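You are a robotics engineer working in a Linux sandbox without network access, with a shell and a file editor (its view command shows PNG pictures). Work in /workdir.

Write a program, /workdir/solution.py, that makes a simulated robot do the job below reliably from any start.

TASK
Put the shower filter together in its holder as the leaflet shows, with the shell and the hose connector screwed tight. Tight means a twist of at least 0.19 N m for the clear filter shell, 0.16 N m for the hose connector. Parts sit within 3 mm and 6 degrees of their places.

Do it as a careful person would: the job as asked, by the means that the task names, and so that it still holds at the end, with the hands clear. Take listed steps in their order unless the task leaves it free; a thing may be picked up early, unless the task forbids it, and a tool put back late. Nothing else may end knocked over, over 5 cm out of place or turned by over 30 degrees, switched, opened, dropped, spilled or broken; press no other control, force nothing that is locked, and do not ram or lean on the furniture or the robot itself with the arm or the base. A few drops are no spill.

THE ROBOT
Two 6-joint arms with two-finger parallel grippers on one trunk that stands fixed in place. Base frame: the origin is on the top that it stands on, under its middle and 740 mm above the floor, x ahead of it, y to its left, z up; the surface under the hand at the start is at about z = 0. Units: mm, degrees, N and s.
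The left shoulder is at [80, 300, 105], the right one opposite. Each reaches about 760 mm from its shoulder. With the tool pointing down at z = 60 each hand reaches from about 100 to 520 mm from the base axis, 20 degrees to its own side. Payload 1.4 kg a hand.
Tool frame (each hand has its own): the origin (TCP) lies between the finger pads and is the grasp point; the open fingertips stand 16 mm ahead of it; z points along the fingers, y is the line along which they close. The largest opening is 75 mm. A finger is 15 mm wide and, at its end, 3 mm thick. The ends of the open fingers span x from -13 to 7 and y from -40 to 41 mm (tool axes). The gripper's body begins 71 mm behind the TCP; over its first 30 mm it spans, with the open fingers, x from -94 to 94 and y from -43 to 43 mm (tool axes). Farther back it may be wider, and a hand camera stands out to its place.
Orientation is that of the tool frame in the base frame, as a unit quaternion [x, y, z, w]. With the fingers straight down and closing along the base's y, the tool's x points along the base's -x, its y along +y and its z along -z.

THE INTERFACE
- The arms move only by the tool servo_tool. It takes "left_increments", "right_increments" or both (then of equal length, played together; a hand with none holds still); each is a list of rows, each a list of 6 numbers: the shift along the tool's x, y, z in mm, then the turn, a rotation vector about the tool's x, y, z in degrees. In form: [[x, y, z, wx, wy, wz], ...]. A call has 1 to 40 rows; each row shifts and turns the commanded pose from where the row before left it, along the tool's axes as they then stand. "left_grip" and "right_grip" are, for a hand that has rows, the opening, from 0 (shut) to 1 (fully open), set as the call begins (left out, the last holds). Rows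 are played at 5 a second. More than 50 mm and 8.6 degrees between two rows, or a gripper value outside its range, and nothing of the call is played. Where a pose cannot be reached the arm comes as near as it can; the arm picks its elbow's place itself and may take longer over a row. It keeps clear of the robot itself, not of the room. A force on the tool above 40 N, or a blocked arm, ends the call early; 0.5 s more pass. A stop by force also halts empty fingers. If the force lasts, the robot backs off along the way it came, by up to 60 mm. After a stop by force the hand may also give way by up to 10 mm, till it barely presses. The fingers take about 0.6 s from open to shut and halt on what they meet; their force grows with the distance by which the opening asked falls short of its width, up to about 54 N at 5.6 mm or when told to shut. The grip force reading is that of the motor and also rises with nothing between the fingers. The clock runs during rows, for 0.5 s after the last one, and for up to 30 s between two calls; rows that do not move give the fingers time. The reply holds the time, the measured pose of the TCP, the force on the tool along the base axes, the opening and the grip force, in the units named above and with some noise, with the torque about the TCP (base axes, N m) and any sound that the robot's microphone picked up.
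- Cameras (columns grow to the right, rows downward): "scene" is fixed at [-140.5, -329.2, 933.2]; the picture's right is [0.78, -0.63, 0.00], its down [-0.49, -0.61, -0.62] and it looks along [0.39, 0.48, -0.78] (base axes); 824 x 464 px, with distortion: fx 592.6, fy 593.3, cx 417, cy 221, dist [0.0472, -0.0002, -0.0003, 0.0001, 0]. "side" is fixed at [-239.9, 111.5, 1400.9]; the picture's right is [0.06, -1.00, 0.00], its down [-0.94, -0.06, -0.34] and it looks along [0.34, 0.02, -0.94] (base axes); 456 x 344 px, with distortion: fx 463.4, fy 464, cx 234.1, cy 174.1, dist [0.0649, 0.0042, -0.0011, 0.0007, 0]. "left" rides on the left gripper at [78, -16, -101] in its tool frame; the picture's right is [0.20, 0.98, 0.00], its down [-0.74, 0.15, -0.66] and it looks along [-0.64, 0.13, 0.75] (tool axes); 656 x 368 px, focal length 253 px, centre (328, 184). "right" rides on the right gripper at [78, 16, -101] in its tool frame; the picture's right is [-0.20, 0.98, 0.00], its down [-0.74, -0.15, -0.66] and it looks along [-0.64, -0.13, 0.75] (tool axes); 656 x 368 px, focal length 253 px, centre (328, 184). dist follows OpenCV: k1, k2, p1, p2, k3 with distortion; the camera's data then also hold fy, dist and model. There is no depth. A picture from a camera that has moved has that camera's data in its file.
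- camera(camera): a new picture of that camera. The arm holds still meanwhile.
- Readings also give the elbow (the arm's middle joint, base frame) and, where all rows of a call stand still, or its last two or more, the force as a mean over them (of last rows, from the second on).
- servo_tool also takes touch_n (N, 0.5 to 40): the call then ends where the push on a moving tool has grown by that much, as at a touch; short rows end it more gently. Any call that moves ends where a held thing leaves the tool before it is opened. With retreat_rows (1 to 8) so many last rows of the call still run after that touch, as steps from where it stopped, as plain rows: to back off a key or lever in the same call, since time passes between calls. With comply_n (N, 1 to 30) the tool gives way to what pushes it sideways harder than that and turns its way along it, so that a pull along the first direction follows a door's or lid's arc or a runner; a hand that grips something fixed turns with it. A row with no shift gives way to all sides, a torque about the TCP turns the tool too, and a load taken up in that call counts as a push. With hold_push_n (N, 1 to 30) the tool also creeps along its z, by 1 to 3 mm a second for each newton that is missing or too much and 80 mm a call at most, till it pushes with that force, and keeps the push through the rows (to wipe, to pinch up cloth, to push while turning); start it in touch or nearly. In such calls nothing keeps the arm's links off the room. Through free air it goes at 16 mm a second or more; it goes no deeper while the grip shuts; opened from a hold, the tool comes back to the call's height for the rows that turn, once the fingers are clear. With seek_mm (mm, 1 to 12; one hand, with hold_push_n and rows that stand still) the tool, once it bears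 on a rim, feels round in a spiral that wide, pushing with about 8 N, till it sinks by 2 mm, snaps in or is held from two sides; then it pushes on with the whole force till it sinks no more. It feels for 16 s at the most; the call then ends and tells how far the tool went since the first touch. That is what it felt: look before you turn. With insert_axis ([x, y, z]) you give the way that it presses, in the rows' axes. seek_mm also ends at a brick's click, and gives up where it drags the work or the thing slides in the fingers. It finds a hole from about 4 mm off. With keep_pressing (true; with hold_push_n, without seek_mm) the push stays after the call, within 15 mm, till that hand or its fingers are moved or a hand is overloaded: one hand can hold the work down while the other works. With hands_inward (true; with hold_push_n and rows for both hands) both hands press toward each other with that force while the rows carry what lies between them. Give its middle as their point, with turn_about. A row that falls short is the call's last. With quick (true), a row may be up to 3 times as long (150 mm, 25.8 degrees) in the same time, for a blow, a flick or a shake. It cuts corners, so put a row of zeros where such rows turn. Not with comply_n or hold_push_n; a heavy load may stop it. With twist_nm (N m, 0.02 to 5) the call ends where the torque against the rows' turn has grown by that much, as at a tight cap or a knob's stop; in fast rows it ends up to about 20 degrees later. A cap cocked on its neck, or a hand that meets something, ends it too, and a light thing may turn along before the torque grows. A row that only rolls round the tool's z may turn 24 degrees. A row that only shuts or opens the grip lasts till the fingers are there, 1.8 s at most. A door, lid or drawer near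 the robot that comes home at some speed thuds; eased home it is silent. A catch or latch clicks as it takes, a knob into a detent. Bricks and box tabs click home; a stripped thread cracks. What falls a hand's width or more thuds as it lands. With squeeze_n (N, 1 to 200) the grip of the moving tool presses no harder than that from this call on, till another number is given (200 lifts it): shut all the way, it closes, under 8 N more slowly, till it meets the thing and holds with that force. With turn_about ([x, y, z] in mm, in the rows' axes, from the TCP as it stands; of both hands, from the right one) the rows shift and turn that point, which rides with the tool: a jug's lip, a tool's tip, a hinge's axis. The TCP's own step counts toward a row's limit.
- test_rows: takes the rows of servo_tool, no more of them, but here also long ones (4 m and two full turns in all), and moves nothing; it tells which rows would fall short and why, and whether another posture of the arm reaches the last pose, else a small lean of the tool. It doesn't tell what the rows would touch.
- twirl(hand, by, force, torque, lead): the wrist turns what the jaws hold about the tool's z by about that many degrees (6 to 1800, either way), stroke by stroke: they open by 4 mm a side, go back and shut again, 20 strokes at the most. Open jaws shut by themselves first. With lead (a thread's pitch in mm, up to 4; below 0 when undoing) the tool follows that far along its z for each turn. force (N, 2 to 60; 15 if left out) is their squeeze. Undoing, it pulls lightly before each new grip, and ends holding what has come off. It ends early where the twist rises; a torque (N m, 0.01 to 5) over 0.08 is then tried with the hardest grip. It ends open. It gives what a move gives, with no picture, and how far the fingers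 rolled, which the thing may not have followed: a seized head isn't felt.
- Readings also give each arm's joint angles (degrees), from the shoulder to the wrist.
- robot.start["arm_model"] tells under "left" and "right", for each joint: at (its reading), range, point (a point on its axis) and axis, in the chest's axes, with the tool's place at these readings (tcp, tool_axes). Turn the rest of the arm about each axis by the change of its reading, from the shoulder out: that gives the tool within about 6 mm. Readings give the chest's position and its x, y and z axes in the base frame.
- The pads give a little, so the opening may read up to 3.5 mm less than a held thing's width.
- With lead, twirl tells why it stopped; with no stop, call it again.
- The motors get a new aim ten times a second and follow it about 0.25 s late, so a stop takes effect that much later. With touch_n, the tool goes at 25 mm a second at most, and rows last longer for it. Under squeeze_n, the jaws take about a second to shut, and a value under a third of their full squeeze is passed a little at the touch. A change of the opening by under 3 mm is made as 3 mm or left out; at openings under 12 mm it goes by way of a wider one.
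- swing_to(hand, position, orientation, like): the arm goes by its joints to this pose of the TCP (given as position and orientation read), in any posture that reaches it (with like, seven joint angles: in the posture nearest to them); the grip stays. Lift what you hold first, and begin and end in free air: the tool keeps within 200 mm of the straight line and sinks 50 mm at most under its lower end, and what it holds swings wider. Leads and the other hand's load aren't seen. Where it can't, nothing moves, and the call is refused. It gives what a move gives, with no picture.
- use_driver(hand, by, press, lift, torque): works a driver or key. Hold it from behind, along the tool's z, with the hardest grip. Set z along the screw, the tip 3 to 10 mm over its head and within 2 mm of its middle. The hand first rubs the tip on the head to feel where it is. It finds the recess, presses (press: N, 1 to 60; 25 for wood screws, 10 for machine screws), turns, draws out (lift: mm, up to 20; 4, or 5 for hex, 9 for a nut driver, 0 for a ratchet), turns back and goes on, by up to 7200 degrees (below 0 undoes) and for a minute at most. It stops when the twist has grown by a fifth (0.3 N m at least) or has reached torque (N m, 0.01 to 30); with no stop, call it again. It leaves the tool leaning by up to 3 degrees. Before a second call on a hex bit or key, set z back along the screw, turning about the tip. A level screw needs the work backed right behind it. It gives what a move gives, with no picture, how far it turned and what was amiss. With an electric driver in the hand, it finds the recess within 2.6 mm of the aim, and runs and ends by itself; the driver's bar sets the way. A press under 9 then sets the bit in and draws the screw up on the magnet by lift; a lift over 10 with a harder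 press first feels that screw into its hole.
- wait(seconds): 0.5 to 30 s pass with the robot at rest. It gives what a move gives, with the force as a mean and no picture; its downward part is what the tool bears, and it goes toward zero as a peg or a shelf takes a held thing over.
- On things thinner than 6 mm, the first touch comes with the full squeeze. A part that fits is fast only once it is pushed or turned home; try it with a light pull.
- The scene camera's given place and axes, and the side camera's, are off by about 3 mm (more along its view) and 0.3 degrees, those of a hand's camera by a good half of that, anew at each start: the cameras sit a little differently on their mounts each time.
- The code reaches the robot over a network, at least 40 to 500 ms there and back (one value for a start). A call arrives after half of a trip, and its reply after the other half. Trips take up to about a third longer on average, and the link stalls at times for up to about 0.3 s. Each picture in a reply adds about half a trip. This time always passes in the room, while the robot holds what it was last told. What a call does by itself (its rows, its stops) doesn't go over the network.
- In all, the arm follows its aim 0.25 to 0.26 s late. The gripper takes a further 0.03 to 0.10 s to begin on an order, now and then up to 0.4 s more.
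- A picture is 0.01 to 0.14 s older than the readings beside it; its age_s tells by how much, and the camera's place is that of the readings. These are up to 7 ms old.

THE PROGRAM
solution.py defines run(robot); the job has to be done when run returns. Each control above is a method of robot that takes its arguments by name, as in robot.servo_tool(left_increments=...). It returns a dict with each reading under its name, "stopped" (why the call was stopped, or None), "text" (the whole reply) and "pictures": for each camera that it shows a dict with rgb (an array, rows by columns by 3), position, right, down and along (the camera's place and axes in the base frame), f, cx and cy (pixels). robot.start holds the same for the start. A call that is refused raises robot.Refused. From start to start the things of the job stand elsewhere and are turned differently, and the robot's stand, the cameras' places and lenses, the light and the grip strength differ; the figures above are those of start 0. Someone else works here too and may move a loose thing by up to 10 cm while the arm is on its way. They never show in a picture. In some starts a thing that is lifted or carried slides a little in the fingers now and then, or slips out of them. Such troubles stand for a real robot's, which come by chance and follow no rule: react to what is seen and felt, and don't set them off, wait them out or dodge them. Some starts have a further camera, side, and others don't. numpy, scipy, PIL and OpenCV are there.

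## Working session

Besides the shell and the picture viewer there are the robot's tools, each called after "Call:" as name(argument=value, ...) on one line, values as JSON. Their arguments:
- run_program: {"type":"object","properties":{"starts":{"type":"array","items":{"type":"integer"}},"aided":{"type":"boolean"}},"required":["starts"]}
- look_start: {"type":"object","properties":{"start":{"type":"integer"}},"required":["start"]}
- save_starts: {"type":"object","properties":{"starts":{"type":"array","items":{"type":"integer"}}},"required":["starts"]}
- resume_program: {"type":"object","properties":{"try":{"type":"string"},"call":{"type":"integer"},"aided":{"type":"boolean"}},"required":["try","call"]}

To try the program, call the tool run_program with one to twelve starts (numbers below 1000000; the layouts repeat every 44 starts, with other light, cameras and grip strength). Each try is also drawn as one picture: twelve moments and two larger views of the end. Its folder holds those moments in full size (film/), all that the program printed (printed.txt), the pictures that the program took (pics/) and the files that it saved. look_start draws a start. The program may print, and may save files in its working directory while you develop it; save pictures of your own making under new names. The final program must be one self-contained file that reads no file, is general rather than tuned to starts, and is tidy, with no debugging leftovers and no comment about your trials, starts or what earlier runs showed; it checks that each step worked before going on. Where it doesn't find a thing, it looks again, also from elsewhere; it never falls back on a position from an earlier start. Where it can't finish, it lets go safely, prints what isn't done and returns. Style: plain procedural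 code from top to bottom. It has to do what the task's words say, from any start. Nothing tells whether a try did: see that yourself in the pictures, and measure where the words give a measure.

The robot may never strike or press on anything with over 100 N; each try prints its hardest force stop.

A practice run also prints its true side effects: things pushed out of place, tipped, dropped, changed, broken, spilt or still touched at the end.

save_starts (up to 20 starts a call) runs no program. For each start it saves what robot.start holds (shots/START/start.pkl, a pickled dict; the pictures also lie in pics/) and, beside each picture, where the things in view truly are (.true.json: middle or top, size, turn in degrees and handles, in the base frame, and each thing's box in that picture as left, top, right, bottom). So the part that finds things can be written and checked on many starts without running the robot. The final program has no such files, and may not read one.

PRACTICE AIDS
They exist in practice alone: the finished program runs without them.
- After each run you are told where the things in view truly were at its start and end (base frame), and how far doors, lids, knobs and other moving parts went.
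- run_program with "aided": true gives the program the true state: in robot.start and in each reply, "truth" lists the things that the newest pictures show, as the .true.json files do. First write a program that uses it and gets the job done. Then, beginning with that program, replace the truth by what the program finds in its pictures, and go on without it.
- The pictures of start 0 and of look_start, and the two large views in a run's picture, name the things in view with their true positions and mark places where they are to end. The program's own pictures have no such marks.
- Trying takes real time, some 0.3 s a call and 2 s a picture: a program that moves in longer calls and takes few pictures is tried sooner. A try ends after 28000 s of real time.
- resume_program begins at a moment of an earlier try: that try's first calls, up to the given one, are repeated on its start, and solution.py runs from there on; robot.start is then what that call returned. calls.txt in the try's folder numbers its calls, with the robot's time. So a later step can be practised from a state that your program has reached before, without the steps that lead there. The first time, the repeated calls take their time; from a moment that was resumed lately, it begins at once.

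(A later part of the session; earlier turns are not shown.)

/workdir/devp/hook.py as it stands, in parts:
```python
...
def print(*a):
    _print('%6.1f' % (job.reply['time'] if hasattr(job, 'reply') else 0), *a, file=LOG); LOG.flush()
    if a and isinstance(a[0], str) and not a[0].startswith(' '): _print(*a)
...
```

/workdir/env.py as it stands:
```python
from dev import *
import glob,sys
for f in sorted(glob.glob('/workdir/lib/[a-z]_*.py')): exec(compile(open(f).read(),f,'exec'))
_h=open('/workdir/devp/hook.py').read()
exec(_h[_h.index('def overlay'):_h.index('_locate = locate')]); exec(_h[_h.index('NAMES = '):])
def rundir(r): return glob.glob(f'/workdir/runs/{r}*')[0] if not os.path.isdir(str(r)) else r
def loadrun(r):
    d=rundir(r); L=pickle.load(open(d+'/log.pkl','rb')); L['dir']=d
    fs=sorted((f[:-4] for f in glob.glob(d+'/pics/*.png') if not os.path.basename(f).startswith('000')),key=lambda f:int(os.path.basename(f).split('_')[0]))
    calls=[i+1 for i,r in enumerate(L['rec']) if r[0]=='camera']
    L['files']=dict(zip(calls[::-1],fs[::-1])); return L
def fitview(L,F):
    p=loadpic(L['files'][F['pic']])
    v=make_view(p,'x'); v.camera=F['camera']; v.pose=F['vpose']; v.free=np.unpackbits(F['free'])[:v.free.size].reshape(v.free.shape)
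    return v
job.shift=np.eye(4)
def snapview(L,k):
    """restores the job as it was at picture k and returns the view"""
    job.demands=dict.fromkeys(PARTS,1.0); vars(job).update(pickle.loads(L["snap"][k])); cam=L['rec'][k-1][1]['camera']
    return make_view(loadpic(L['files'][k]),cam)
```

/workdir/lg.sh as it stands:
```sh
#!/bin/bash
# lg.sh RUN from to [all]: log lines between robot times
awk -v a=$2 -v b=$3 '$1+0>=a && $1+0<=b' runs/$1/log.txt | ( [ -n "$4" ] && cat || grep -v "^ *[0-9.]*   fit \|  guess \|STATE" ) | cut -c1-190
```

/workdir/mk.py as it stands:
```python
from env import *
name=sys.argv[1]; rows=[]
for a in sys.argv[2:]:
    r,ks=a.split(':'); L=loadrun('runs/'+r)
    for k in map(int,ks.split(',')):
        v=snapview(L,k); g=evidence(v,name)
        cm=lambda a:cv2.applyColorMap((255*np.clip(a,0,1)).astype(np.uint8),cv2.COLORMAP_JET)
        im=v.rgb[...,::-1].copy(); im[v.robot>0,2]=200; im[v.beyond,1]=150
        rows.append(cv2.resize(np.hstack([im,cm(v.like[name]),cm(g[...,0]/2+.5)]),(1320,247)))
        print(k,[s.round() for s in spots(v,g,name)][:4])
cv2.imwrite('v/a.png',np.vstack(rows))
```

```bash
cd /workdir && ./lg.sh 026_start21 0 1400 | grep -v "see_part\|detect" | cut -c1-170 | head -150
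```

```text
   8.7   >> learn_arm ['left'] call 3
  40.0   >> learn_arm ['right'] call 15
  77.5   >> inspect ['shell', 'left'] call 28
  92.0   >> inspect ['sleeve', 'left'] call 33
  97.5   >> inspect ['strainer', 'left'] call 35
 103.1   >> inspect ['connector', 'right'] call 37
 116.8   >> find ['core'] call 40
 124.5   >> inspect ['core', 'left'] call 42
 148.1   >> inspect ['core', 'right'] call 49
 187.1   >> inspect ['core', 'left'] call 58
 192.9   >> inspect ['strainer', 'left'] call 60
 199.1  plan strainer left 0 True 36 upright
 199.1   >> take ['strainer'] call 62
 222.4   >> seat ['left'] call 75
 229.9    off [-0.91 -2.18 36.59] tilt [-0.   0.3]
 233.0    trimmed [ 0.15  0.16 -1.06]
 233.0    off [-0.67  0.61 -0.68] tilt [-0.8  0.7]
 237.9    trimmed [-0.34  0.24 -0.44]
 237.9    off [-0.36  0.22 -0.42] tilt [-0.5  1.1]
 240.9    dip [306.7  40.4  56.8] 52.0 [-0.16, -0.14, 0.62]
 243.4    dip [306.8  39.7  53.5] 48.0 [-0.68, 0.56, 3.64]
 245.3    low [ 1.2 -2.1  7.8] 45.0 [2.43, -1.28, 4.59]
 245.3   >> let_go ['left'] call 85
 251.5   >> review_stack [] call 89
 251.5    review strainer 0.41 1.0 -1.193052631948376
 251.5   >> inspect ['core', 'right'] call 89
 265.9   >> find ['core'] call 92
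 274.7   >> inspect ['core', 'left'] call 94
 298.3   >> inspect ['core', 'right'] call 101
 335.7   >> inspect ['core', 'left'] call 110
 370.3   >> inspect ['core', 'left'] call 118
 376.2  plan core left 15 True 1 upright
 376.2   >> take ['core'] call 120
 397.4   >> seat ['left'] call 132
 401.2    off [ 0.51 -1.03 35.93] tilt [-0.6  0.5]
 415.1    trimmed [0.08 0.04 1.27]
 415.1    off [-0.44  0.66  1.36] tilt [-1.1  1.5]
 417.7    trimmed [-0.19 -0.19  1.6 ]
 417.7    off [-0.11 -0.29  1.57] tilt [-1.1  1.7]
 420.8    dip [304.7  40.5  78.1] 70.0 [-1.88, 1.4, 3.42]
 423.3    dip [304.9  40.3  78.1] 66.0 [-1.77, 1.53, 5.27]
 425.8    dip [304.1  39.   83.8] 87.0 [0.16, -0.54, -0.99]
 425.8    off [-0.5  -2.76 -1.05] tilt [-1.   1.4]
 443.3    trimmed [-0.42  0.62  0.39]
 443.3    off [-0.33  0.59  0.27] tilt [-0.7  0.9]
 460.8    trimmed [ 1.66 -0.99 -0.1 ]
 460.8    off [ 1.68 -0.97 -0.26] tilt [-0.9  0.8]
 467.7    trimmed [ 0.27 -0.28 -0.16]
 467.7    off [ 0.36 -0.36 -0.21] tilt [-0.5  0.8]
 470.8    dip [305.1  40.8  78.3] 70.0 [-2.39, 1.93, 4.45]
 473.3    dip [305.3  40.7  78.4] 66.0 [-2.33, 2.02, 6.12]
 475.8    dip [305.4  40.2  83.4] 87.0 [0.3, -0.28, -0.89]
 475.8    off [ 0.16 -0.73 -1.5 ] tilt [0.  0.3]
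 493.4    trimmed [ 0.46 -0.59 -1.18]
 493.4    off [ 0.45 -0.58 -1.05] tilt [-0.5  0.1]
 510.8    trimmed [-0.08 -0.18 -0.16]
 510.8    off [-0.06 -0.2  -0.22] tilt [-0.1  0.2]
 513.9    dip [306.   41.8  70.1] 70.0 [-0.98, 0.79, -0.24]
 515.8    low [ 0.9 -1.2 -0.2] 60.0 [1.02, -2.08, 0.73]
 517.7    low [ 1.7 -0.4  5.3] 50.0 [1.7, -0.88, 3.22]
 517.7   >> let_go ['left'] call 194
 526.8   >> review_stack [] call 198
 526.8    review core 0.13 0.96 4.613255287339513
 526.8  plan core left 15 True 41 upright
 526.8   >> take ['core'] call 198
 545.7   >> seat ['left'] call 207
 548.1    off [ 3.85 -2.48 32.78] tilt [ 0.8 -0.4]
 568.1    trimmed [ 0.83 -0.49  0.99]
 568.1    off [ 0.38 -0.    0.73] tilt [-0.4  0.5]
 571.1    dip [305.2  42.1  70.3] 70.0 [-0.71, 0.73, -0.38]
 573.1    low [ 0.3 -0.6  0.7] 60.1 [1.44, -2.03, 1.04]
 575.0    low [ 2.9 -0.8  5.6] 50.0 [0.01, 0.29, 7.57]
 575.0   >> let_go ['left'] call 222
 583.6   >> review_stack [] call 226
 583.6    review core 0.11 0.96 4.445851660903401
 583.6  plan core left 15 True 44 upright
 583.6   >> take ['core'] call 226
 604.7   >> seat ['left'] call 236
 607.1    off [ 3.5  -2.84 31.31] tilt [-1.6  1.2]
 626.9    trimmed [ 0.02  0.17 -0.12]
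 626.9    off [-0.59  0.77  0.13] tilt [-1.7  0.8]
 629.5    trimmed [ 0.05 -0.13  0.06]
 629.5    off [ 0.04 -0.12  0.1 ] tilt [-1.9  0.9]
 632.5    dip [305.1  41.2  70.6] 70.0 [-0.65, 0.77, 0.41]
 634.4    low [ 0.9 -0.8 -1. ] 60.3 [1.87, -1.9, 0.74]
 636.3    low [ 2.2 -0.   5.6] 50.0 [1.57, -1.03, 3.22]
 636.3   >> let_go ['left'] call 253
 645.4   >> review_stack [] call 257
 645.4    review core 0.14 0.96 2.9645886760316102
 645.4  plan core right 25 True 41 upright
 645.4   >> take ['core'] call 257
 699.3   >> seat ['right'] call 280
 702.1    off [ 0.58  2.17 36.7 ] tilt [ 0.4 -0.2]
 710.0    trimmed [-0.13 -0.25 -0.63]
 710.0    off [-0.51 -0.81 -0.63] tilt [-0.4 -0.8]
 723.1    trimmed [ 0.05 -0.23 -0.02]
 723.1    off [ 0.19 -0.21 -0.37] tilt [ 0.1 -0.1]
 726.2    dip [307.7  41.8  71.4] 70.0 [-1.02, -1.45, -0.14]
 728.1    low [ 0.3  1.5 -2.3] 60.7 [2.22, 1.97, 0.9]
 730.1    low [2.2 2.1 3.1] 50.0 [1.83, 1.9, 2.13]
 730.1   >> let_go ['right'] call 296
 737.1   >> review_stack [] call 300
 737.1    review core 0.47 0.91 -1.1622451851821083
 737.1   >> inspect ['sleeve', 'left'] call 300
 748.3  plan sleeve left 20 True 4 upright
 748.3   >> take ['sleeve'] call 303
 766.9   >> seat ['left'] call 315
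 772.5    off [ 3.6  -7.   36.63] tilt [-0.3  0.8]
 779.9    trimmed [ 0.14  0.29 -1.3 ]
 779.9    off [-0.52  1.56 -0.95] tilt [-1.1  0.8]
 782.6    trimmed [ 0.34 -0.56 -0.7 ]
 782.6    off [ 0.6  -0.36 -0.73] tilt [-1.4  1.1]
 785.8    dip [306.6  40.6 125.6] 122.0 [-0.64, 0.5, 0.0]
 788.1    low [-0.6 -1.  -1.2] 107.0 [1.63, -2.25, 0.98]
 790.4    low [-0.2  0.4 -1.7] 88.5 [1.84, -1.67, 0.84]
 792.7    low [ 0.2 -0.1 -1.3] 70.0 [1.94, -1.67, 1.17]
 792.7    off [-0.58  0.75  1.78] tilt [ 0.4 -0.5]
 801.1    trimmed [0.08 0.34 1.54]
 801.1    off [0.21 0.33 1.49] tilt [-1.2  0.6]
 804.1    dip [305.9  41.6  58.8] 52.0 [-0.99, 1.26, 2.32]
 806.1    low [ 0.4 -1.2  7.7] 50.0 [0.61, -1.04, 4.29]
 806.1   >> let_go ['left'] call 335
 814.9   >> review_stack [] call 339
 814.9    review sleeve 0.16 0.76 3.6645988162493524
 814.9  plan sleeve left 20 True 42 upright
 814.9   >> take ['sleeve'] call 339
 831.6   >> seat ['left'] call 347
 831.6 Trouble: the hand cannot reach the holder with the sleeve
 831.6   >> recover [] call 347
 834.5 Trouble: the arm does not reach along its way
 834.5   >> find ['sleeve'] call 348
 844.8   >> inspect ['sleeve', 'left'] call 351
 863.5   REPLY 355 None ["left joints allow a turn about the tool's z of: [40.0, -210.0]", 'heard: thud']
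 892.9   >> inspect ['sleeve', 'right'] call 360
 951.7   >> inspect ['sleeve', 'left'] call 372
 970.0   >> inspect ['sleeve', 'left'] call 376
 987.6   >> inspect ['sleeve', 'left'] call 381
1084.2 Trouble: the sleeve is nowhere to be seen
1084.2   >> recover [] call 402
1086.9   >> put_down ['left'] call 403
1091.6 Trouble: the sleeve has slipped out of the fingers
1091.6   >> find ['sleeve'] call 405
1100.4   >> inspect ['sleeve', 'left'] call 408
1104.4  plan sleeve left -40 False 47 lying
1104.4   >> take ['sleeve'] call 410
1122.1   >> put_down ['left'] call 420
1140.4    dip [293.5 451.1  -5.4] -7.0 [-0.66, 0.16, 0.17]
1140.4   >> let_go ['left'] call 425
1144.2   >> inspect ['sleeve', 'left'] call 427
1148.3  plan sleeve left 20 True 4 upright
```

```bash
cd /workdir && export OMP_NUM_THREADS=1 && python3 mk.py sleeve 026_start20:3,33,41,56 026_start59:41
```

```text
3 [array([ 603., -132.,    0.]), array([ 293., -119.,    0.]), array([ 343., -105.,    0.]), array([ 605., -203.,    0.])]
33 [array([ 504., -279.,    0.]), array([392.,  57.,   0.]), array([361.,  -6.,   0.]), array([ 489., -241.,    0.])]
41 [array([360.,  27.,   0.])]
56 [array([615., 112.,   0.]), array([577., 123.,   0.]), array([640.,  57.,   0.]), array([635., 139.,   0.])]
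41 [array([ 626., -445.,    0.]), array([ 490., -375.,    0.]), array([ 626., -482.,    0.]), array([ 623., -531.,    0.])]
```

View /workdir/v/a.png

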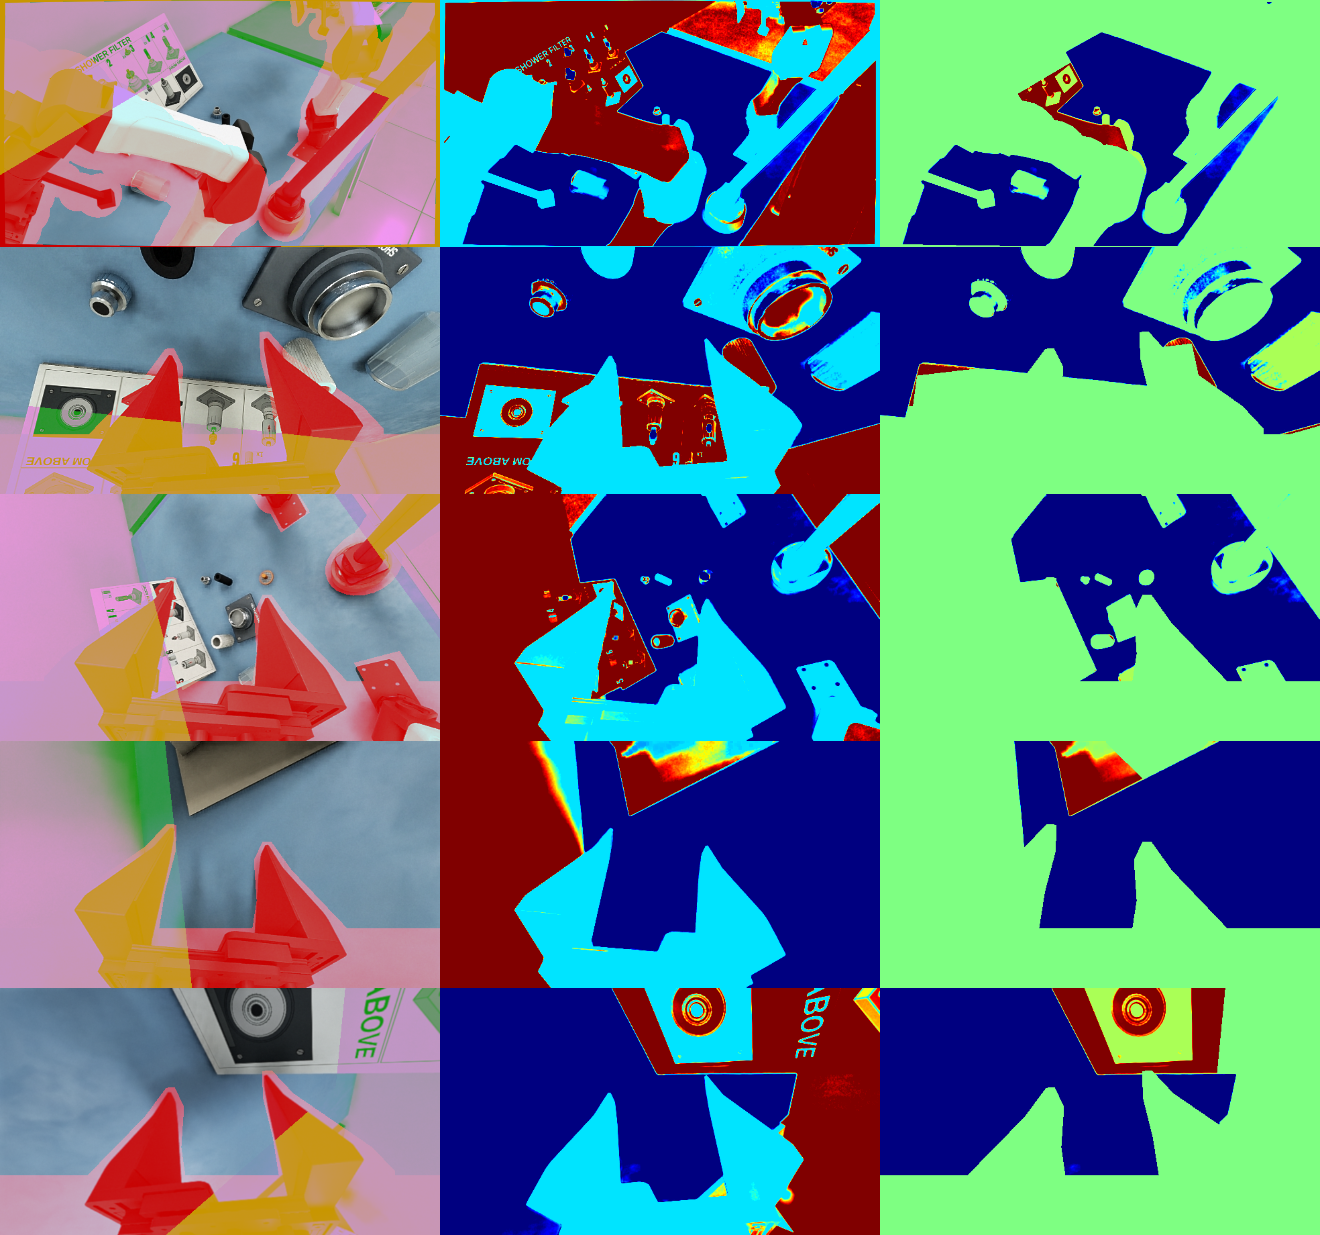

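```bash
cd /workdir && ls runs/026_start20/pics | head -12; python3 - <<'E'
import cv2,numpy as np,glob,json
fs=[sorted(glob.glob('runs/026_start%d/pics/*scene.png'%s))[:2] for s in (20,59,21)]
cv2.imwrite('v/a.png',np.vstack([np.hstack([cv2.resize(cv2.imread(f),(660,372)) for f in r]) for r in fs]))
for r in fs: print(open(r[0][:-4]+'.json').read()[:400].replace('\n',''))
E
head -5 runs/026_start20/calls.txt; python3 - <<'E'
import pickle
L=pickle.load(open('/workdir/runs/026_start20/log.pkl','rb'))
for k,kw,o in L['rec'][:3]: print(k,o['time'],o['stopped'],o['left_joint angles'],o['right_joint angles'],o['right_elbow'])
E
```

```text
000_left.json
000_left.png
000_right.json
000_right.png
000_scene.json
000_scene.png
000_side.json
000_side.png
004_scene.json
004_scene.png
007_right.json
007_right.png
{"position": [-197.0, 489.7, 753.3], "right": [-0.778, -0.6283, 0.0], "down": [-0.4043, 0.5007, -0.7654], "along": [0.4809, -0.5955, -0.6435], "f": 639.4, "cx": 417.0, "cy": 221.0, "fy": 640.2, "dist": [0.0472, -0.0002, -0.0003, 0.0001, 0], "model": "radial", "age_s": 0.078}
{"position": [-145.5, 384.9, 924.9], "right": [-0.8894, -0.4571, 0.0], "down": [-0.3356, 0.6529, -0.679], "along": [0.3104, -0.6039, -0.7341], "f": 639.4, "cx": 417.0, "cy": 221.0, "fy": 640.2, "dist": [0.0472, -0.0002, -0.0003, 0.0001, 0], "model": "radial", "age_s": 0.052}
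{"position": [-315.4, -526.4, 729.5], "right": [0.727, -0.6866, 0.0], "down": [-0.4105, -0.4346, -0.8016], "along": [0.5504, 0.5828, -0.5978], "f": 639.4, "cx": 417.0, "cy": 221.0, "fy": 640.2, "dist": [0.0472, -0.0002, -0.0003, 0.0001, 0], "model": "radial", "age_s": 0.049}
1 4.3 s servo_tool
2 8.4 s servo_tool
3 8.5 s camera
4 17.1 s servo_tool
5 17.1 s camera
servo_tool 4.3 None [-45.2, -23.2, 0.0, 82.6, 77.4, 90.7, 0.4] [0.6, 25.9, 0.0, 73.7, 81.3, 89.2, 1.1] [195.1, -298.0, 343.2]
servo_tool 8.4 None [-45.2, -23.2, 0.0, 82.6, 77.4, 90.7, 0.3] [-45.0, -22.7, 0.0, 82.6, 77.5, 89.9, -0.4] [2.1, -242.1, 349.2]Traceback (most recent call last):
  File "<stdin>", line 3, in <module>
KeyError: 'time'
```

View /workdir/v/a.png

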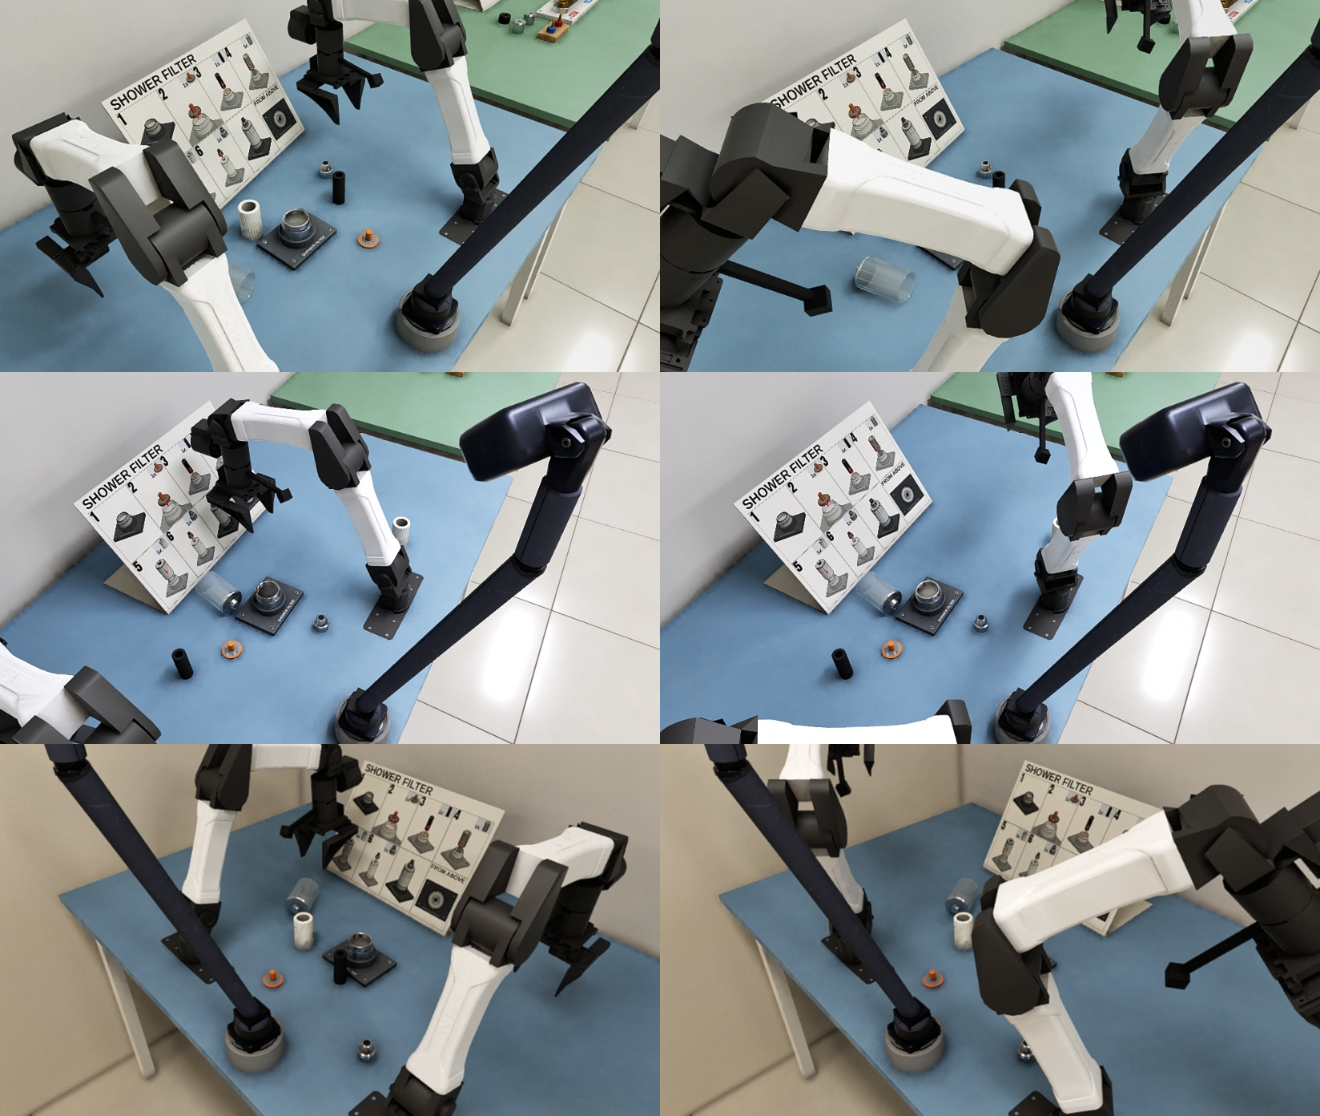

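```bash
cd /workdir && ./lg.sh 026_start21 526 527 all | cut -c1-200; ./lg.sh 026_start21 737 738 all | cut -c1-200; ./lg.sh 026_start21 814 835 all | cut -c1-200; ./lg.sh 026_start21 0 78 all | grep "fit\|detect" | cut -c1-170; tail -2 runs/026_start21/log.txt; cat ov2.py
```

```text
 526.8   >> review_stack [] call 198
 526.8   fit 221 pic 198 left sight_holder holder sup 0.19 265 [ 4.  -7.5  8.2 -1.7 -0.5  0.5] at [307.8  33.3   8.2]
 526.8   fit 222 pic 198 left see_seated core sup 0.13 92 [ 1.  -0.3  4.6  0.   0.1  0. ] at [305.9  40.8  59.6]
 526.8    review core 0.13 0.96 4.613255287339513
 526.8   fit 223 pic 198 left <genexpr> core sup 0.58 103 [ 2.6 -6.5  7.  -1.9  1.  -0. ] at [306.5  34.5  62. ]
 526.8   fit 224 pic 198 left <genexpr> core sup 0.59 103 [ 2.6 -6.7 -0.7 -2.1  0.9 -0. ] at [306.5  34.3  62.3]
 526.8   fit 225 pic 198 left <genexpr> core sup 0.36 108 [ 0.5 -1.  -6.2  0.8  1.7  0. ] at [305.4  40.2  64.8]
 526.8   fit 226 pic 198 left <genexpr> core sup 0.27 108 [-0.5  5.3 -9.8  3.2  1.2 -0. ] at [305.3  46.7  69.2]
 526.8   STATE 198 ('core',)
 526.8  plan core left 15 True 41 upright
 526.8   >> take ['core'] call 198
 737.1   >> review_stack [] call 300
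 737.1   fit 277 pic 300 right sight_holder holder sup 0.25 253 [0.7 1.6 1.7 0.4 0.2 0.8] at [306.3  42.9   1.7]
 737.1   fit 278 pic 300 right see_seated core sup 0.47 88 [ 1.7  0.5 -1.2 -0.1  0.1 -0. ] at [307.1  41.7  53.8]
 737.1    review core 0.47 0.91 -1.1622451851821083
 737.1   STATE 300 ('sleeve',)
 737.1   >> inspect ['sleeve', 'left'] call 300
 814.9   >> review_stack [] call 339
 814.9   fit 313 pic 339 left sight_holder holder sup 0.19 187 [ 3.2 -7.3  5.3 -0.6 -0.2  0.4] at [307.3  33.7   5.3]
 814.9   fit 314 pic 339 left see_seated sleeve sup 0.16 106 [ 0.2 -0.7  3.7  0.   0.1 -0. ] at [305.4  40.8  58.7]
 814.9    review sleeve 0.16 0.76 3.6645988162493524
 814.9   fit 315 pic 339 left <genexpr> sleeve sup 0.41 108 [ 0.5 -5.6  4.8  0.2  2.4 -0. ] at [304.9  35.9  59.8]
 814.9   fit 316 pic 339 left <genexpr> sleeve sup 0.33 128 [ 0.7 -4.9 -1.2 -0.   1.7 -0. ] at [305.3  36.6  61.8]
 814.9   fit 317 pic 339 left <genexpr> sleeve sup 0.27 128 [ 0.2 -1.6 -4.3  0.2  1.1  0. ] at [305.3  39.9  66.7]
 814.9   fit 318 pic 339 left <genexpr> sleeve sup 0.26 127 [-0.6  9.6 -5.8  4.1  0.8 -0. ] at [306.4  51.   73.2]
 814.9   fit 319 pic 339 left <genexpr> sleeve sup 0.18 128 [-2.3  5.8 -3.   1.5  2.3  0. ] at [304.   47.6  84. ]
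 814.9   fit 320 pic 339 left <genexpr> sleeve sup 0.13 128 [-2.5  6.9 -3.1  0.4  1.9  0. ] at [304.   48.7  91.9]
 814.9   fit 321 pic 339 left <genexpr> sleeve sup 0.17 128 [-2.4  6.2 -5.7  2.6  3.4  0. ] at [304.   48.   97.3]
 814.9   fit 322 pic 339 left <genexpr> sleeve sup 0.10 128 [-1.6  5.5 -4.8  1.5  2.3  0. ] at [304.7  47.2 106.2]
 814.9   fit 323 pic 339 left <genexpr> sleeve sup 0.08 127 [ 2.4 -4.   1.3 -1.  -0.3 -0. ] at [307.   37.1 120.3]
 814.9   fit 324 pic 339 left <genexpr> sleeve sup 0.06 127 [-0.1 -0.8 -0.8 -0.   0.5  0. ] at [305.1  40.7 126.2]
 814.9   STATE 339 ('sleeve',)
 814.9  plan sleeve left 20 True 42 upright
 814.9   >> take ['sleeve'] call 339
 831.6   fit 325 pic 347 left see_load sleeve sup 0.28 83 [ 2.6  1.9 -2.6  0.7 -6.3 -0. ] at [308.1  38.8  77.2]
 831.6   fit 326 pic 347 left see_load sleeve sup 0.26 86 [ 3.   1.9 -4.3  0.5 -2.1 -0. ] at [308.4  38.7  75.5]
 831.6   STATE 347 ('left',)
 831.6   >> seat ['left'] call 347
 831.6 Trouble: the hand cannot reach the holder with the sleeve
 831.6   >> recover [] call 347
 834.5 Trouble: the arm does not reach along its way
 834.5   STATE 348 ('sleeve',)
 834.5   >> find ['sleeve'] call 348
   8.7   detect leaflet pic 3 ['scene', 'scene'] 0.35 (array([601., 183.,   0.]), array([0., 0., 1.])) []
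   8.7   detect holder pic 3 ['scene', 'scene'] 0.60 (array([291.,  44.,  30.]), array([0., 0., 1.])) []
   8.7   detect strainer pic 3 ['scene', 'scene'] 1.79 (array([124., 121.,  14.]), array([0., 0., 1.])) [([130.0, 119.0, 14.0], 0)]
   8.7   detect sleeve pic 3 ['scene', 'scene'] 1.60 (array([264., 188.,  21.]), array([0.6, 0.8, 0. ])) [([255.0, 166.0, 38.0], 0)]
   8.7   detect core pic 3 ['scene', 'scene'] 0.14 (array([228.,  28.,  38.]), array([0., 0., 1.])) [([231.0, 26.0, 38.0], 0)]
   8.7   detect shell pic 3 ['scene', 'scene'] 1.02 (array([315., 239.,  50.]), array([0., 0., 1.])) [([341.0, 276.0, 29.0], 90)]
   8.7   detect connector pic 3 ['scene', 'scene'] 0.80 (array([ 124., -141.,   18.]), array([0., 0., 1.])) [([131.0, -143.0, 18.0], 0)]
  17.0   fit 0 pic 5 left sight_holder holder sup 0.27 297 [ 1.5 14.4 -3.4  1.7  2.6  5.7] at [297.   56.9  -3.4]
  21.3   fit 1 pic 7 left sight_holder holder sup 0.39 313 [ 1.5 -0.3  2.1 -1.2  2.8 10.9] at [302.   39.7   2.1]
  26.1   fit 2 pic 9 left sight_holder holder sup 0.20 272 [2.4 2.1 1.1 0.2 0.9 0.3] at [303.7  41.3   1.1]
  30.6   fit 3 pic 11 left sight_holder holder sup 0.22 278 [ 1.7 -2.7  1.7 -0.7 -0.1  0.7] at [302.   36.8   1.7]
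  35.4   fit 4 pic 13 left sight_holder holder sup 0.23 282 [-1.  -5.5  2.7 -0.7  0.4  0.1] at [298.8  34.7   2.7]
  40.0   fit 5 pic 15 left sight_holder holder sup 0.23 271 [ 1.2  1.2 -0.4  0.   0.7  0.2] at [302.3  40.8  -0.4]
  52.5   fit 6 pic 18 right sight_holder holder sup 0.31 235 [  7.3 -21.6  -5.5  -3.5   0.1   0.5] at [303.6  17.2  -5.5]
  57.6   fit 7 pic 20 right sight_holder holder sup 0.33 297 [ 3.4  4.1  1.6 -0.2  0.1 10.7] at [308.1  44.4   1.6]
  62.7   fit 8 pic 22 right sight_holder holder sup 0.19 262 [ 0.6  3.3  1.4 -0.   0.1  0.4] at [306.1  44.5   1.4]
  67.6   fit 9 pic 24 right sight_holder holder sup 0.22 277 [ 3.5 -0.9 -0.5 -0.2 -0.2 -0. ] at [308.3  39.9  -0.5]
  71.4   fit 10 pic 26 right sight_holder holder sup 0.24 301 [ 4.4  1.   1.4 -0.3 -0.5 -0.2] at [309.5  41.6   1.4]
  77.5   fit 11 pic 28 right sight_holder holder sup 0.25 293 [-0.5  3.4 -1.6 -0.3  0.8  0.8] at [305.1  44.8  -1.6]
1393.5 Not done: the core is not in place; the sleeve is not in place; the shell is not in place; the connector is not in place
1393.5   errors {'left': array([-0.6, -0.6,  0.2, -2.4,  0.2,  1.1]), 'right': array([ 0.8, -0.3,  0. , -2.7,  1. , -0.9])} [305.35  41.48   0.  ] [13.65 -2.23  0.  ]
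from env import *
ims=[];lab=[]
for a in sys.argv[1:]:
    r,k=a.split(':'); L=loadrun('runs/'+r); F=L['fits'][int(k)]; v=fitview(L,F)
    ims.append(overlay(v,F['name'],[F['pose']],F['others'],620)); lab.append(f"{a} {F['name']} {F['support']:.2f}")
mont(ims,'v/a.png',3,labels=lab)
```

```bash
cd /workdir && export OMP_NUM_THREADS=1 && python3 ov2.py 026_start21:1 026_start21:2 026_start21:3 026_start21:8 026_start21:221 026_start21:325
```

```text
(no output)
```

View /workdir/v/a.png

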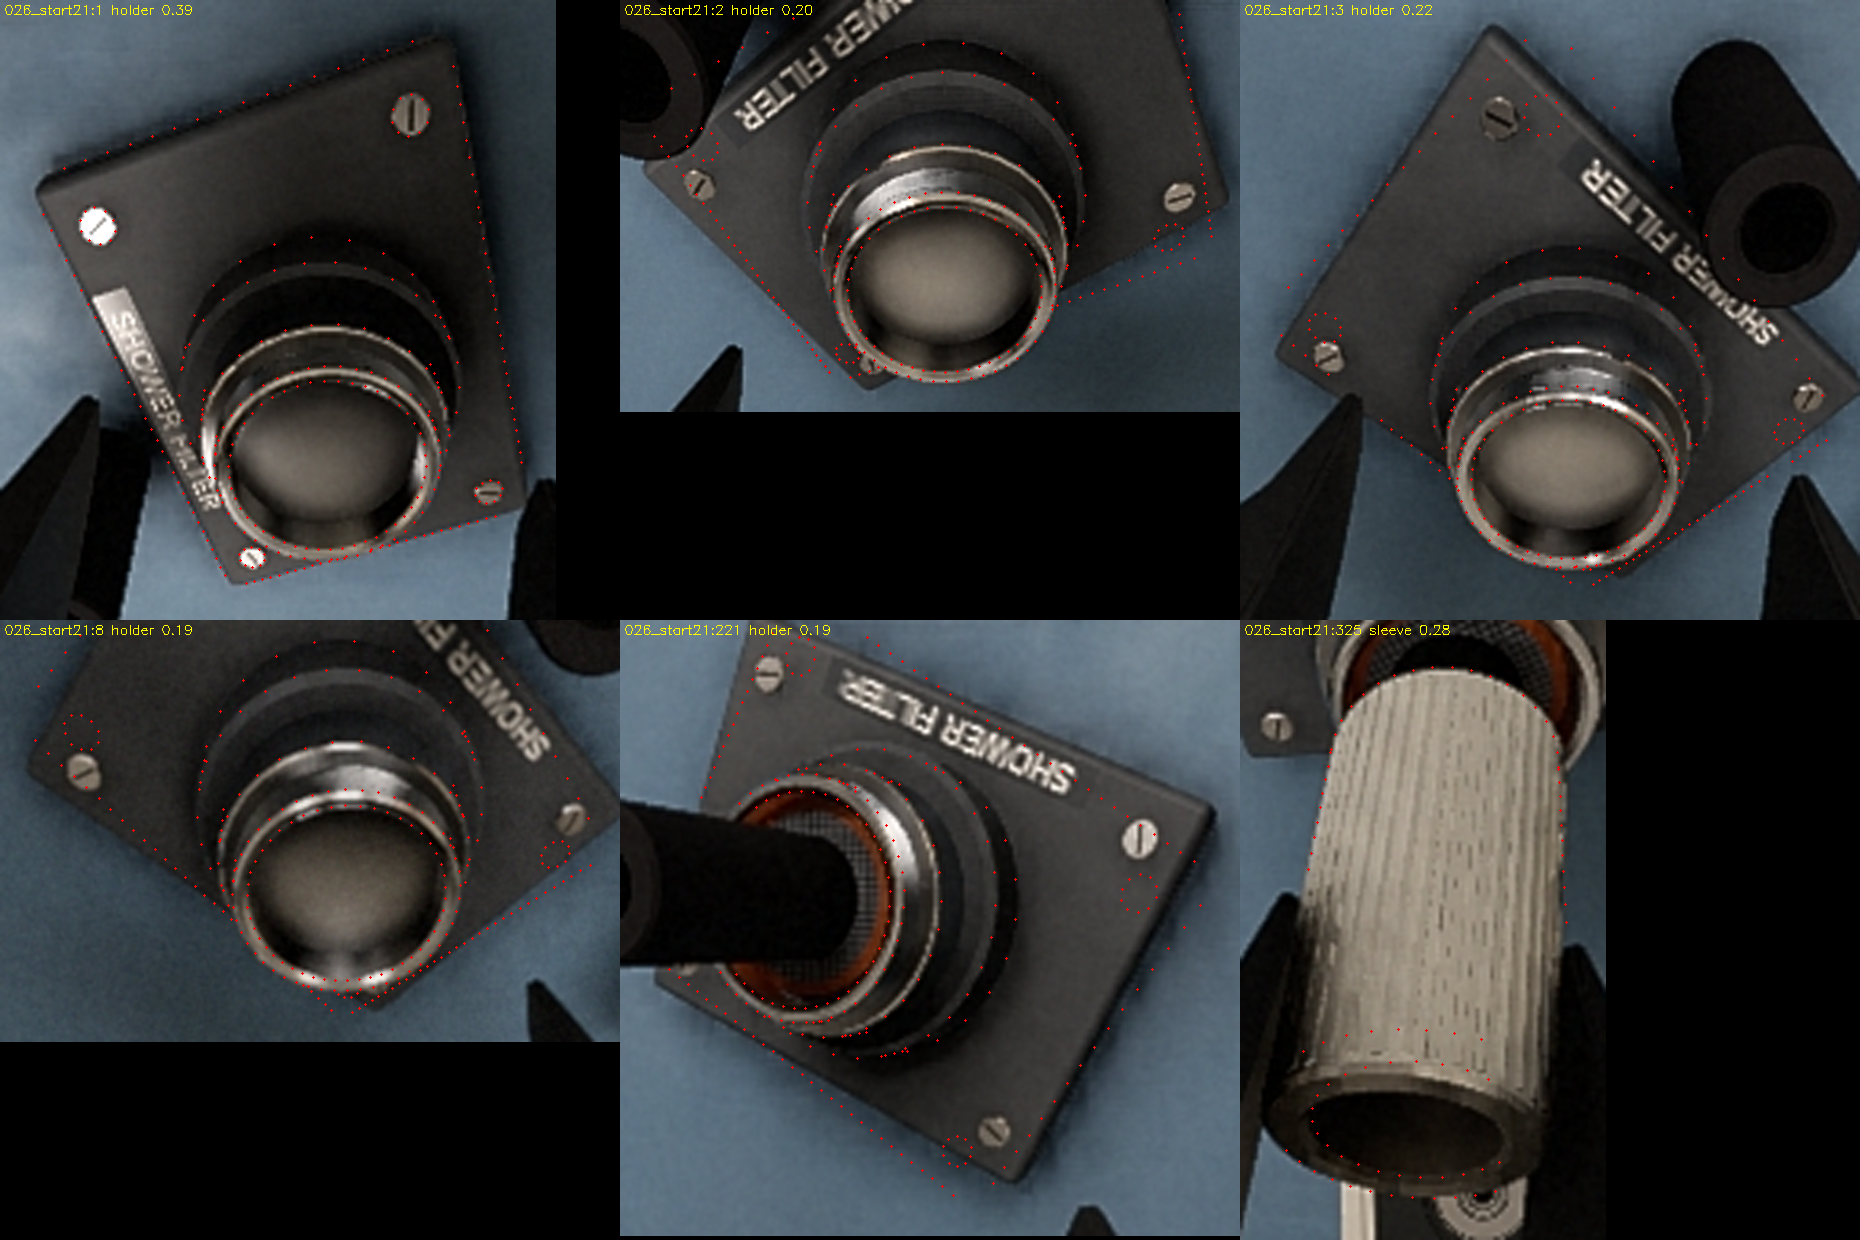

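```bash
cd /workdir && export OMP_NUM_THREADS=1 && cat > sh.py <<'E'
from env import *
for d in sorted(sum([glob.glob('runs/'+a+'*') for a in sys.argv[1:]],[])):
    L=pickle.load(open(d+'/log.pkl','rb')); H=[F for F in L['fits'] if F['caller']=='sight_holder']
    if not H: continue
    S=pickle.loads(L['snap'][max(L['snap'])]); h=S['things']['holder']
    print(d[5:].ljust(12),'yaw %5.1f guess %5.1f'%tuple(np.degrees(np.arctan2(p[1,0],p[0,0])) for p in (h,S['holder_guess'])),' '.join('%s%.2f'%(F['camera'][0],F['support']) for F in H[:10]),'| later',np.percentile([F['support'] for F in H[8:]] or [0],[0,10,50]).round(2))
E
python3 sh.py 022 023 026; ./lg.sh 026_start19 0 1600 | grep -v "see_part\|detect\| off\|trimmed\|low \|dip\|tight" | cut -c1-150 | head -120
```

```text
022_start1   yaw   1.7 guess  -1.5 r0.43 r0.33 r0.38 r0.34 l0.51 l0.38 l0.00 l0.45 l0.44 r0.39 | later [0.36 0.39 0.43]
022_start10  yaw   0.0 guess   1.5 l0.42 l0.36 l0.42 l0.44 r0.47 r0.41 r0.39 r0.37 l0.39 l0.38 | later [0.   0.38 0.44]
022_start11  yaw   0.3 guess  -4.5 r0.42 r0.35 r0.39 r0.36 l0.45 l0.39 l0.41 l0.41 r0.38 r0.39 | later [0.33 0.36 0.4 ]
022_start13  yaw  -1.2 guess   0.0 l0.46 l0.36 l0.44 l0.43 r0.44 r0.38 r0.33 r0.35 r0.36 r0.35 | later [0.33 0.35 0.44]
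022_start5   yaw  -0.4 guess  -4.5 l0.42 l0.33 l0.37 l0.36 r0.47 r0.38 r0.37 r0.36 l0.38 l0.38 | later [0.   0.34 0.38]
022_start9   yaw   1.2 guess  -1.5 l0.44 l0.37 l0.39 l0.40 r0.43 r0.37 r0.39 r0.40 l0.38 l0.37 | later [0.37 0.38 0.41]
023_start12  yaw  -0.8 guess  -1.5 l0.45 l0.34 l0.38 l0.42 r0.42 r0.37 r0.33 r0.32 r0.34 r0.35 | later [0.34 0.35 0.41]
023_start14  yaw   0.1 guess  -1.5 l0.41 l0.37 l0.33 l0.36 r0.33 r0.30 r0.30 r0.28 l0.36 l0.35 | later [0.   0.32 0.36]
023_start15  yaw  -0.9 guess  -1.5 r0.40 r0.32 r0.36 r0.32 l0.49 l0.35 l0.39 l0.37 r0.39 r0.40 | later [0.36 0.38 0.41]
023_start16  yaw   0.9 guess  -4.5 l0.46 l0.39 l0.39 l0.43 r0.46 r0.38 r0.38 r0.37 l0.41 r0.37 | later [0.35 0.37 0.42]
023_start17  yaw   1.4 guess  -3.0 r0.42 r0.37 r0.38 r0.36 l0.47 l0.33 l0.42 l0.40 r0.40 r0.39 | later [0.   0.38 0.43]
023_start36  yaw   0.2 guess   0.0 l0.37 l0.35 l0.31 l0.37 r0.47 r0.41 r0.36 r0.39 l0.33 l0.34 | later [0.33 0.36 0.4 ]
023_start38  yaw  -1.5 guess  -3.0 r0.43 r0.34 r0.39 r0.35 l0.41 l0.33 l0.38 l0.37 r0.40 r0.39 | later [0.38 0.4  0.43]
023_start42  yaw   0.3 guess -10.0 r0.39 r0.36 r0.30 r0.32 l0.50 l0.40 l0.41 l0.39 r0.33 r0.32 | later [0.   0.32 0.39]
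026_start18  yaw   0.5 guess  -3.0 l0.23 l0.15 l0.19 l0.18 l0.30 l0.38 r0.46 r0.36 r0.38 r0.41 | later [0.34 0.37 0.4 ]
026_start19  yaw  -2.7 guess  -5.5 l0.39 l0.32 l0.32 l0.37 r0.47 r0.39 r0.40 r0.39 r0.40 r0.41 | later [0.35 0.36 0.41]
026_start20  yaw  -1.6 guess   1.5 r0.47 r0.41 r0.41 r0.42 l0.46 l0.38 l0.38 l0.41 r0.40 r0.40 | later [0.39 0.39 0.4 ]
026_start21  yaw  -9.5 guess -17.0 l0.27 l0.39 l0.20 l0.22 l0.23 l0.23 r0.31 r0.33 r0.19 r0.22 | later [0.15 0.18 0.21]
026_start22  yaw   0.1 guess   5.5 r0.41 r0.44 r0.39 r0.41 l0.43 l0.33 l0.37 l0.39 r0.42 r0.45 | later [0.38 0.38 0.43]
026_start23  yaw  -0.7 guess   1.5 l0.41 l0.33 l0.37 l0.40 r0.41 r0.36 r0.34 r0.38 l0.37 l0.36 | later [0.34 0.37 0.4 ]
026_start37  yaw   2.1 guess  -3.0 l0.40 l0.33 l0.37 l0.40 r0.47 r0.39 r0.38 r0.35 l0.36 l0.38 | later [0.36 0.37 0.4 ]
026_start59  yaw  -0.7 guess   0.0 r0.40 r0.37 r0.38 r0.33 l0.44 l0.31 l0.40 l0.32 r0.33 r0.34 | later [0.33 0.33 0.34]
 115.9   >> learn_arm ['left'] call 23
 137.9   >> learn_arm ['right'] call 31
 166.4   >> inspect ['sleeve', 'left'] call 40
 180.2   >> inspect ['core', 'left'] call 43
 186.0   >> inspect ['shell', 'left'] call 45
 191.9   >> inspect ['strainer', 'left'] call 47
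 197.4   >> inspect ['connector', 'right'] call 49
 211.6   >> find ['sleeve'] call 52
 218.4   >> inspect ['sleeve', 'right'] call 54
 224.9   >> inspect ['strainer', 'right'] call 56
 235.5  plan strainer right 10 True 37 upright
 235.5   >> take ['strainer'] call 58
 256.6   >> seat ['right'] call 70
 294.3   >> let_go ['right'] call 88
 300.8   >> review_stack [] call 92
 300.8    review strainer 0.53 1.0 -1.9039444480421395
 300.8   >> inspect ['core', 'left'] call 92
 314.3  plan core left 60 False 68 upright
 314.3   >> take ['core'] call 95
 333.9   >> put_down ['left'] call 105
 345.4   >> let_go ['left'] call 109
 349.2   >> inspect ['core', 'left'] call 111
 353.7  plan core left 15 True 3 upright
 353.7   >> take ['core'] call 113
 371.2   >> seat ['left'] call 123
 515.5   >> let_go ['left'] call 194
 524.1   >> review_stack [] call 198
 524.1    review core 0.54 0.93 -5.165985881060237
 524.1   >> inspect ['sleeve', 'right'] call 198
 536.5  plan sleeve right 20 True 9 upright
 536.5   >> take ['sleeve'] call 201
 561.8   >> seat ['right'] call 214
 655.1   >> let_go ['right'] call 261
 663.8   >> review_stack [] call 265
 663.8    review sleeve 0.37 0.81 -4.246031154607053
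 663.8   >> inspect ['shell', 'left'] call 265
 675.9  plan shell left 90 False 194 lying
 675.9   >> take ['shell'] call 268
 695.0   >> put_down ['left'] call 279
 710.8   >> let_go ['left'] call 284
 714.9   >> inspect ['shell', 'left'] call 286
 717.3  plan shell left 60 False 46 lying
 717.3   >> take ['shell'] call 288
 736.2   >> put_down ['left'] call 298
 753.8   >> let_go ['left'] call 303
 757.9   >> inspect ['shell', 'left'] call 305
 761.6  plan shell left 25 True 7 upright
 761.6   >> take ['shell'] call 307
 779.5   >> seat ['left'] call 318
 880.2    started [307.8  26.8  57.4] [0.08, 0.16, 0.07]
 882.8   >> let_go ['left'] call 367
 886.9   >> screw ['shell'] call 369
 927.7   stroke 149 False 58.0 23.9 [-0.41, 0.18, 0.1] 59.0 [ 0.13  0.36 -1.12]
 943.8   stroke 6 True 58.0 24.6 [-0.4, 0.36, -0.08] 57.75637011865443 [0.06 1.89 0.01]
 976.4   stroke 40 False 58.0 49.9 [0.08, -0.51, 0.05] 57.707883272033925 [ 0.54 -0.91 -0.29]
 998.6   stroke 150 False 57.7 24.0 [0.22, -0.11, 0.04] 57.378191608549855 [ 1.18 -0.48 -2.  ]
1019.9   stroke 150 False 57.4 23.9 [-0.3, 0.14, 0.1] 56.131906928006536 [ 0.54 -0.31 -2.94]
1041.7   stroke 150 False 58.0 24.6 [0.18, -0.01, 0.04] 54.886029815856155 [ 0.    0.16 -1.62]
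1063.8   stroke 149 False 57.4 24.3 [-0.41, 0.08, 0.06] 53.638402501892095 [-0.61  0.39 -2.15]
1080.3   stroke 149 False 57.7 24.8 [0.0, 0.01, 0.07] 52.39308831626518 [-0.59  0.01 -1.77]
1090.8   stroke 7 True 58.0 24.4 [-0.37, 0.48, -0.06] 51.14765930006259 [0.56 0.53 0.5 ]
1123.4   stroke 39 False 57.7 49.8 [-0.17, 0.58, 0.21] 51.08870557814212 [ 0.7  -0.46  0.05]
1130.5   stroke 4 True 58.0 24.8 [-0.05, -0.04, -0.27] 50.76714839501876 [ 0.32  0.25 -0.07]
1148.5   stroke 14 True 58.0 50.0 [0.23, -0.02, 0.74] 50.735663212323 [ 1.2  -0.86  0.2 ]
1157.7   >> inspect ['connector', 'right'] call 487
1162.3  plan connector right 20 True 15 upright
1162.3   >> take ['connector'] call 489
1185.7   >> seat ['right'] call 502
1272.2    started [309.7  27.9 146.5] [-0.16, 0.0, 0.07]
1274.8   >> let_go ['right'] call 544
1278.7   >> screw ['connector'] call 546
1304.3   stroke 129 False 29.0 33.5 [-0.14, 0.12, 0.08] 149.0 [-0.44  0.7  -1.55]
1325.2   stroke 129 False 29.0 32.2 [-0.17, 0.06, 0.05] 148.3534291662848 [1.31 0.3  0.34]
1342.0   stroke 129 False 28.7 32.3 [-0.14, 0.07, 0.08] 147.7060821944658 [0.81 0.25 1.24]
1360.2   stroke 129 False 28.7 28.6 [-0.18, 0.05, 0.08] 147.0586234749954 [1.57 0.41 0.4 ]
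1379.0   stroke 130 False 29.0 33.2 [-0.02, 0.06, 0.06] 146.41125345458363 [ 1.93  0.22 -0.24]
1396.3   stroke 129 False 29.0 33.0 [-0.23, 0.12, 0.07] 145.7634169765604 [ 0.77  0.51 -0.02]
1414.9   stroke 130 False 28.7 29.1 [-0.03, 0.07, 0.09] 145.11670430478648 [0.42 0.56 0.29]
1436.5   stroke 129 False 28.7 32.1 [-0.18, 0.07, 0.06] 144.46864265441826 [0.65 0.33 1.63]
1458.8   stroke 129 False 29.0 30.9 [-0.19, 0.06, 0.05] 143.82288480360327 [1.44 0.4  0.07]
1477.2   stroke 130 False 29.0 29.8 [0.05, 0.01, 0.04] 143.17735234591305 [ 1.45  0.3  -0.28]
1489.7   stroke 57 True 28.7 32.5 [0.05, 0.06, -0.21] 142.52853952061452 [1.56 0.47 1.03]
1514.7   stroke 18 True 28.7 49.8 [-0.06, 0.14, 0.43] 142.24560406183323 [0.45 0.87 1.06]
1525.1   >> screw ['connector'] call 627
1542.5   stroke 4 True 29.0 33.1 [0.03, -0.02, -0.33] 142.15624198927222 [ 1.71 -0.39 -1.12]
1570.1   stroke 10 True 28.7 49.6 [-0.07, 0.05, 0.45] 142.136916761157 [0.46 1.71 1.6 ]
1589.2   errors {'left': array([-3.4, -0.1,  0.4, -4.9,  1.5,  3.2]), 'right': array([-2.6,  0. ,  1. ,  1.9, -1.8,  0.5])} [309.55  26.67   0.  ] [ -
```

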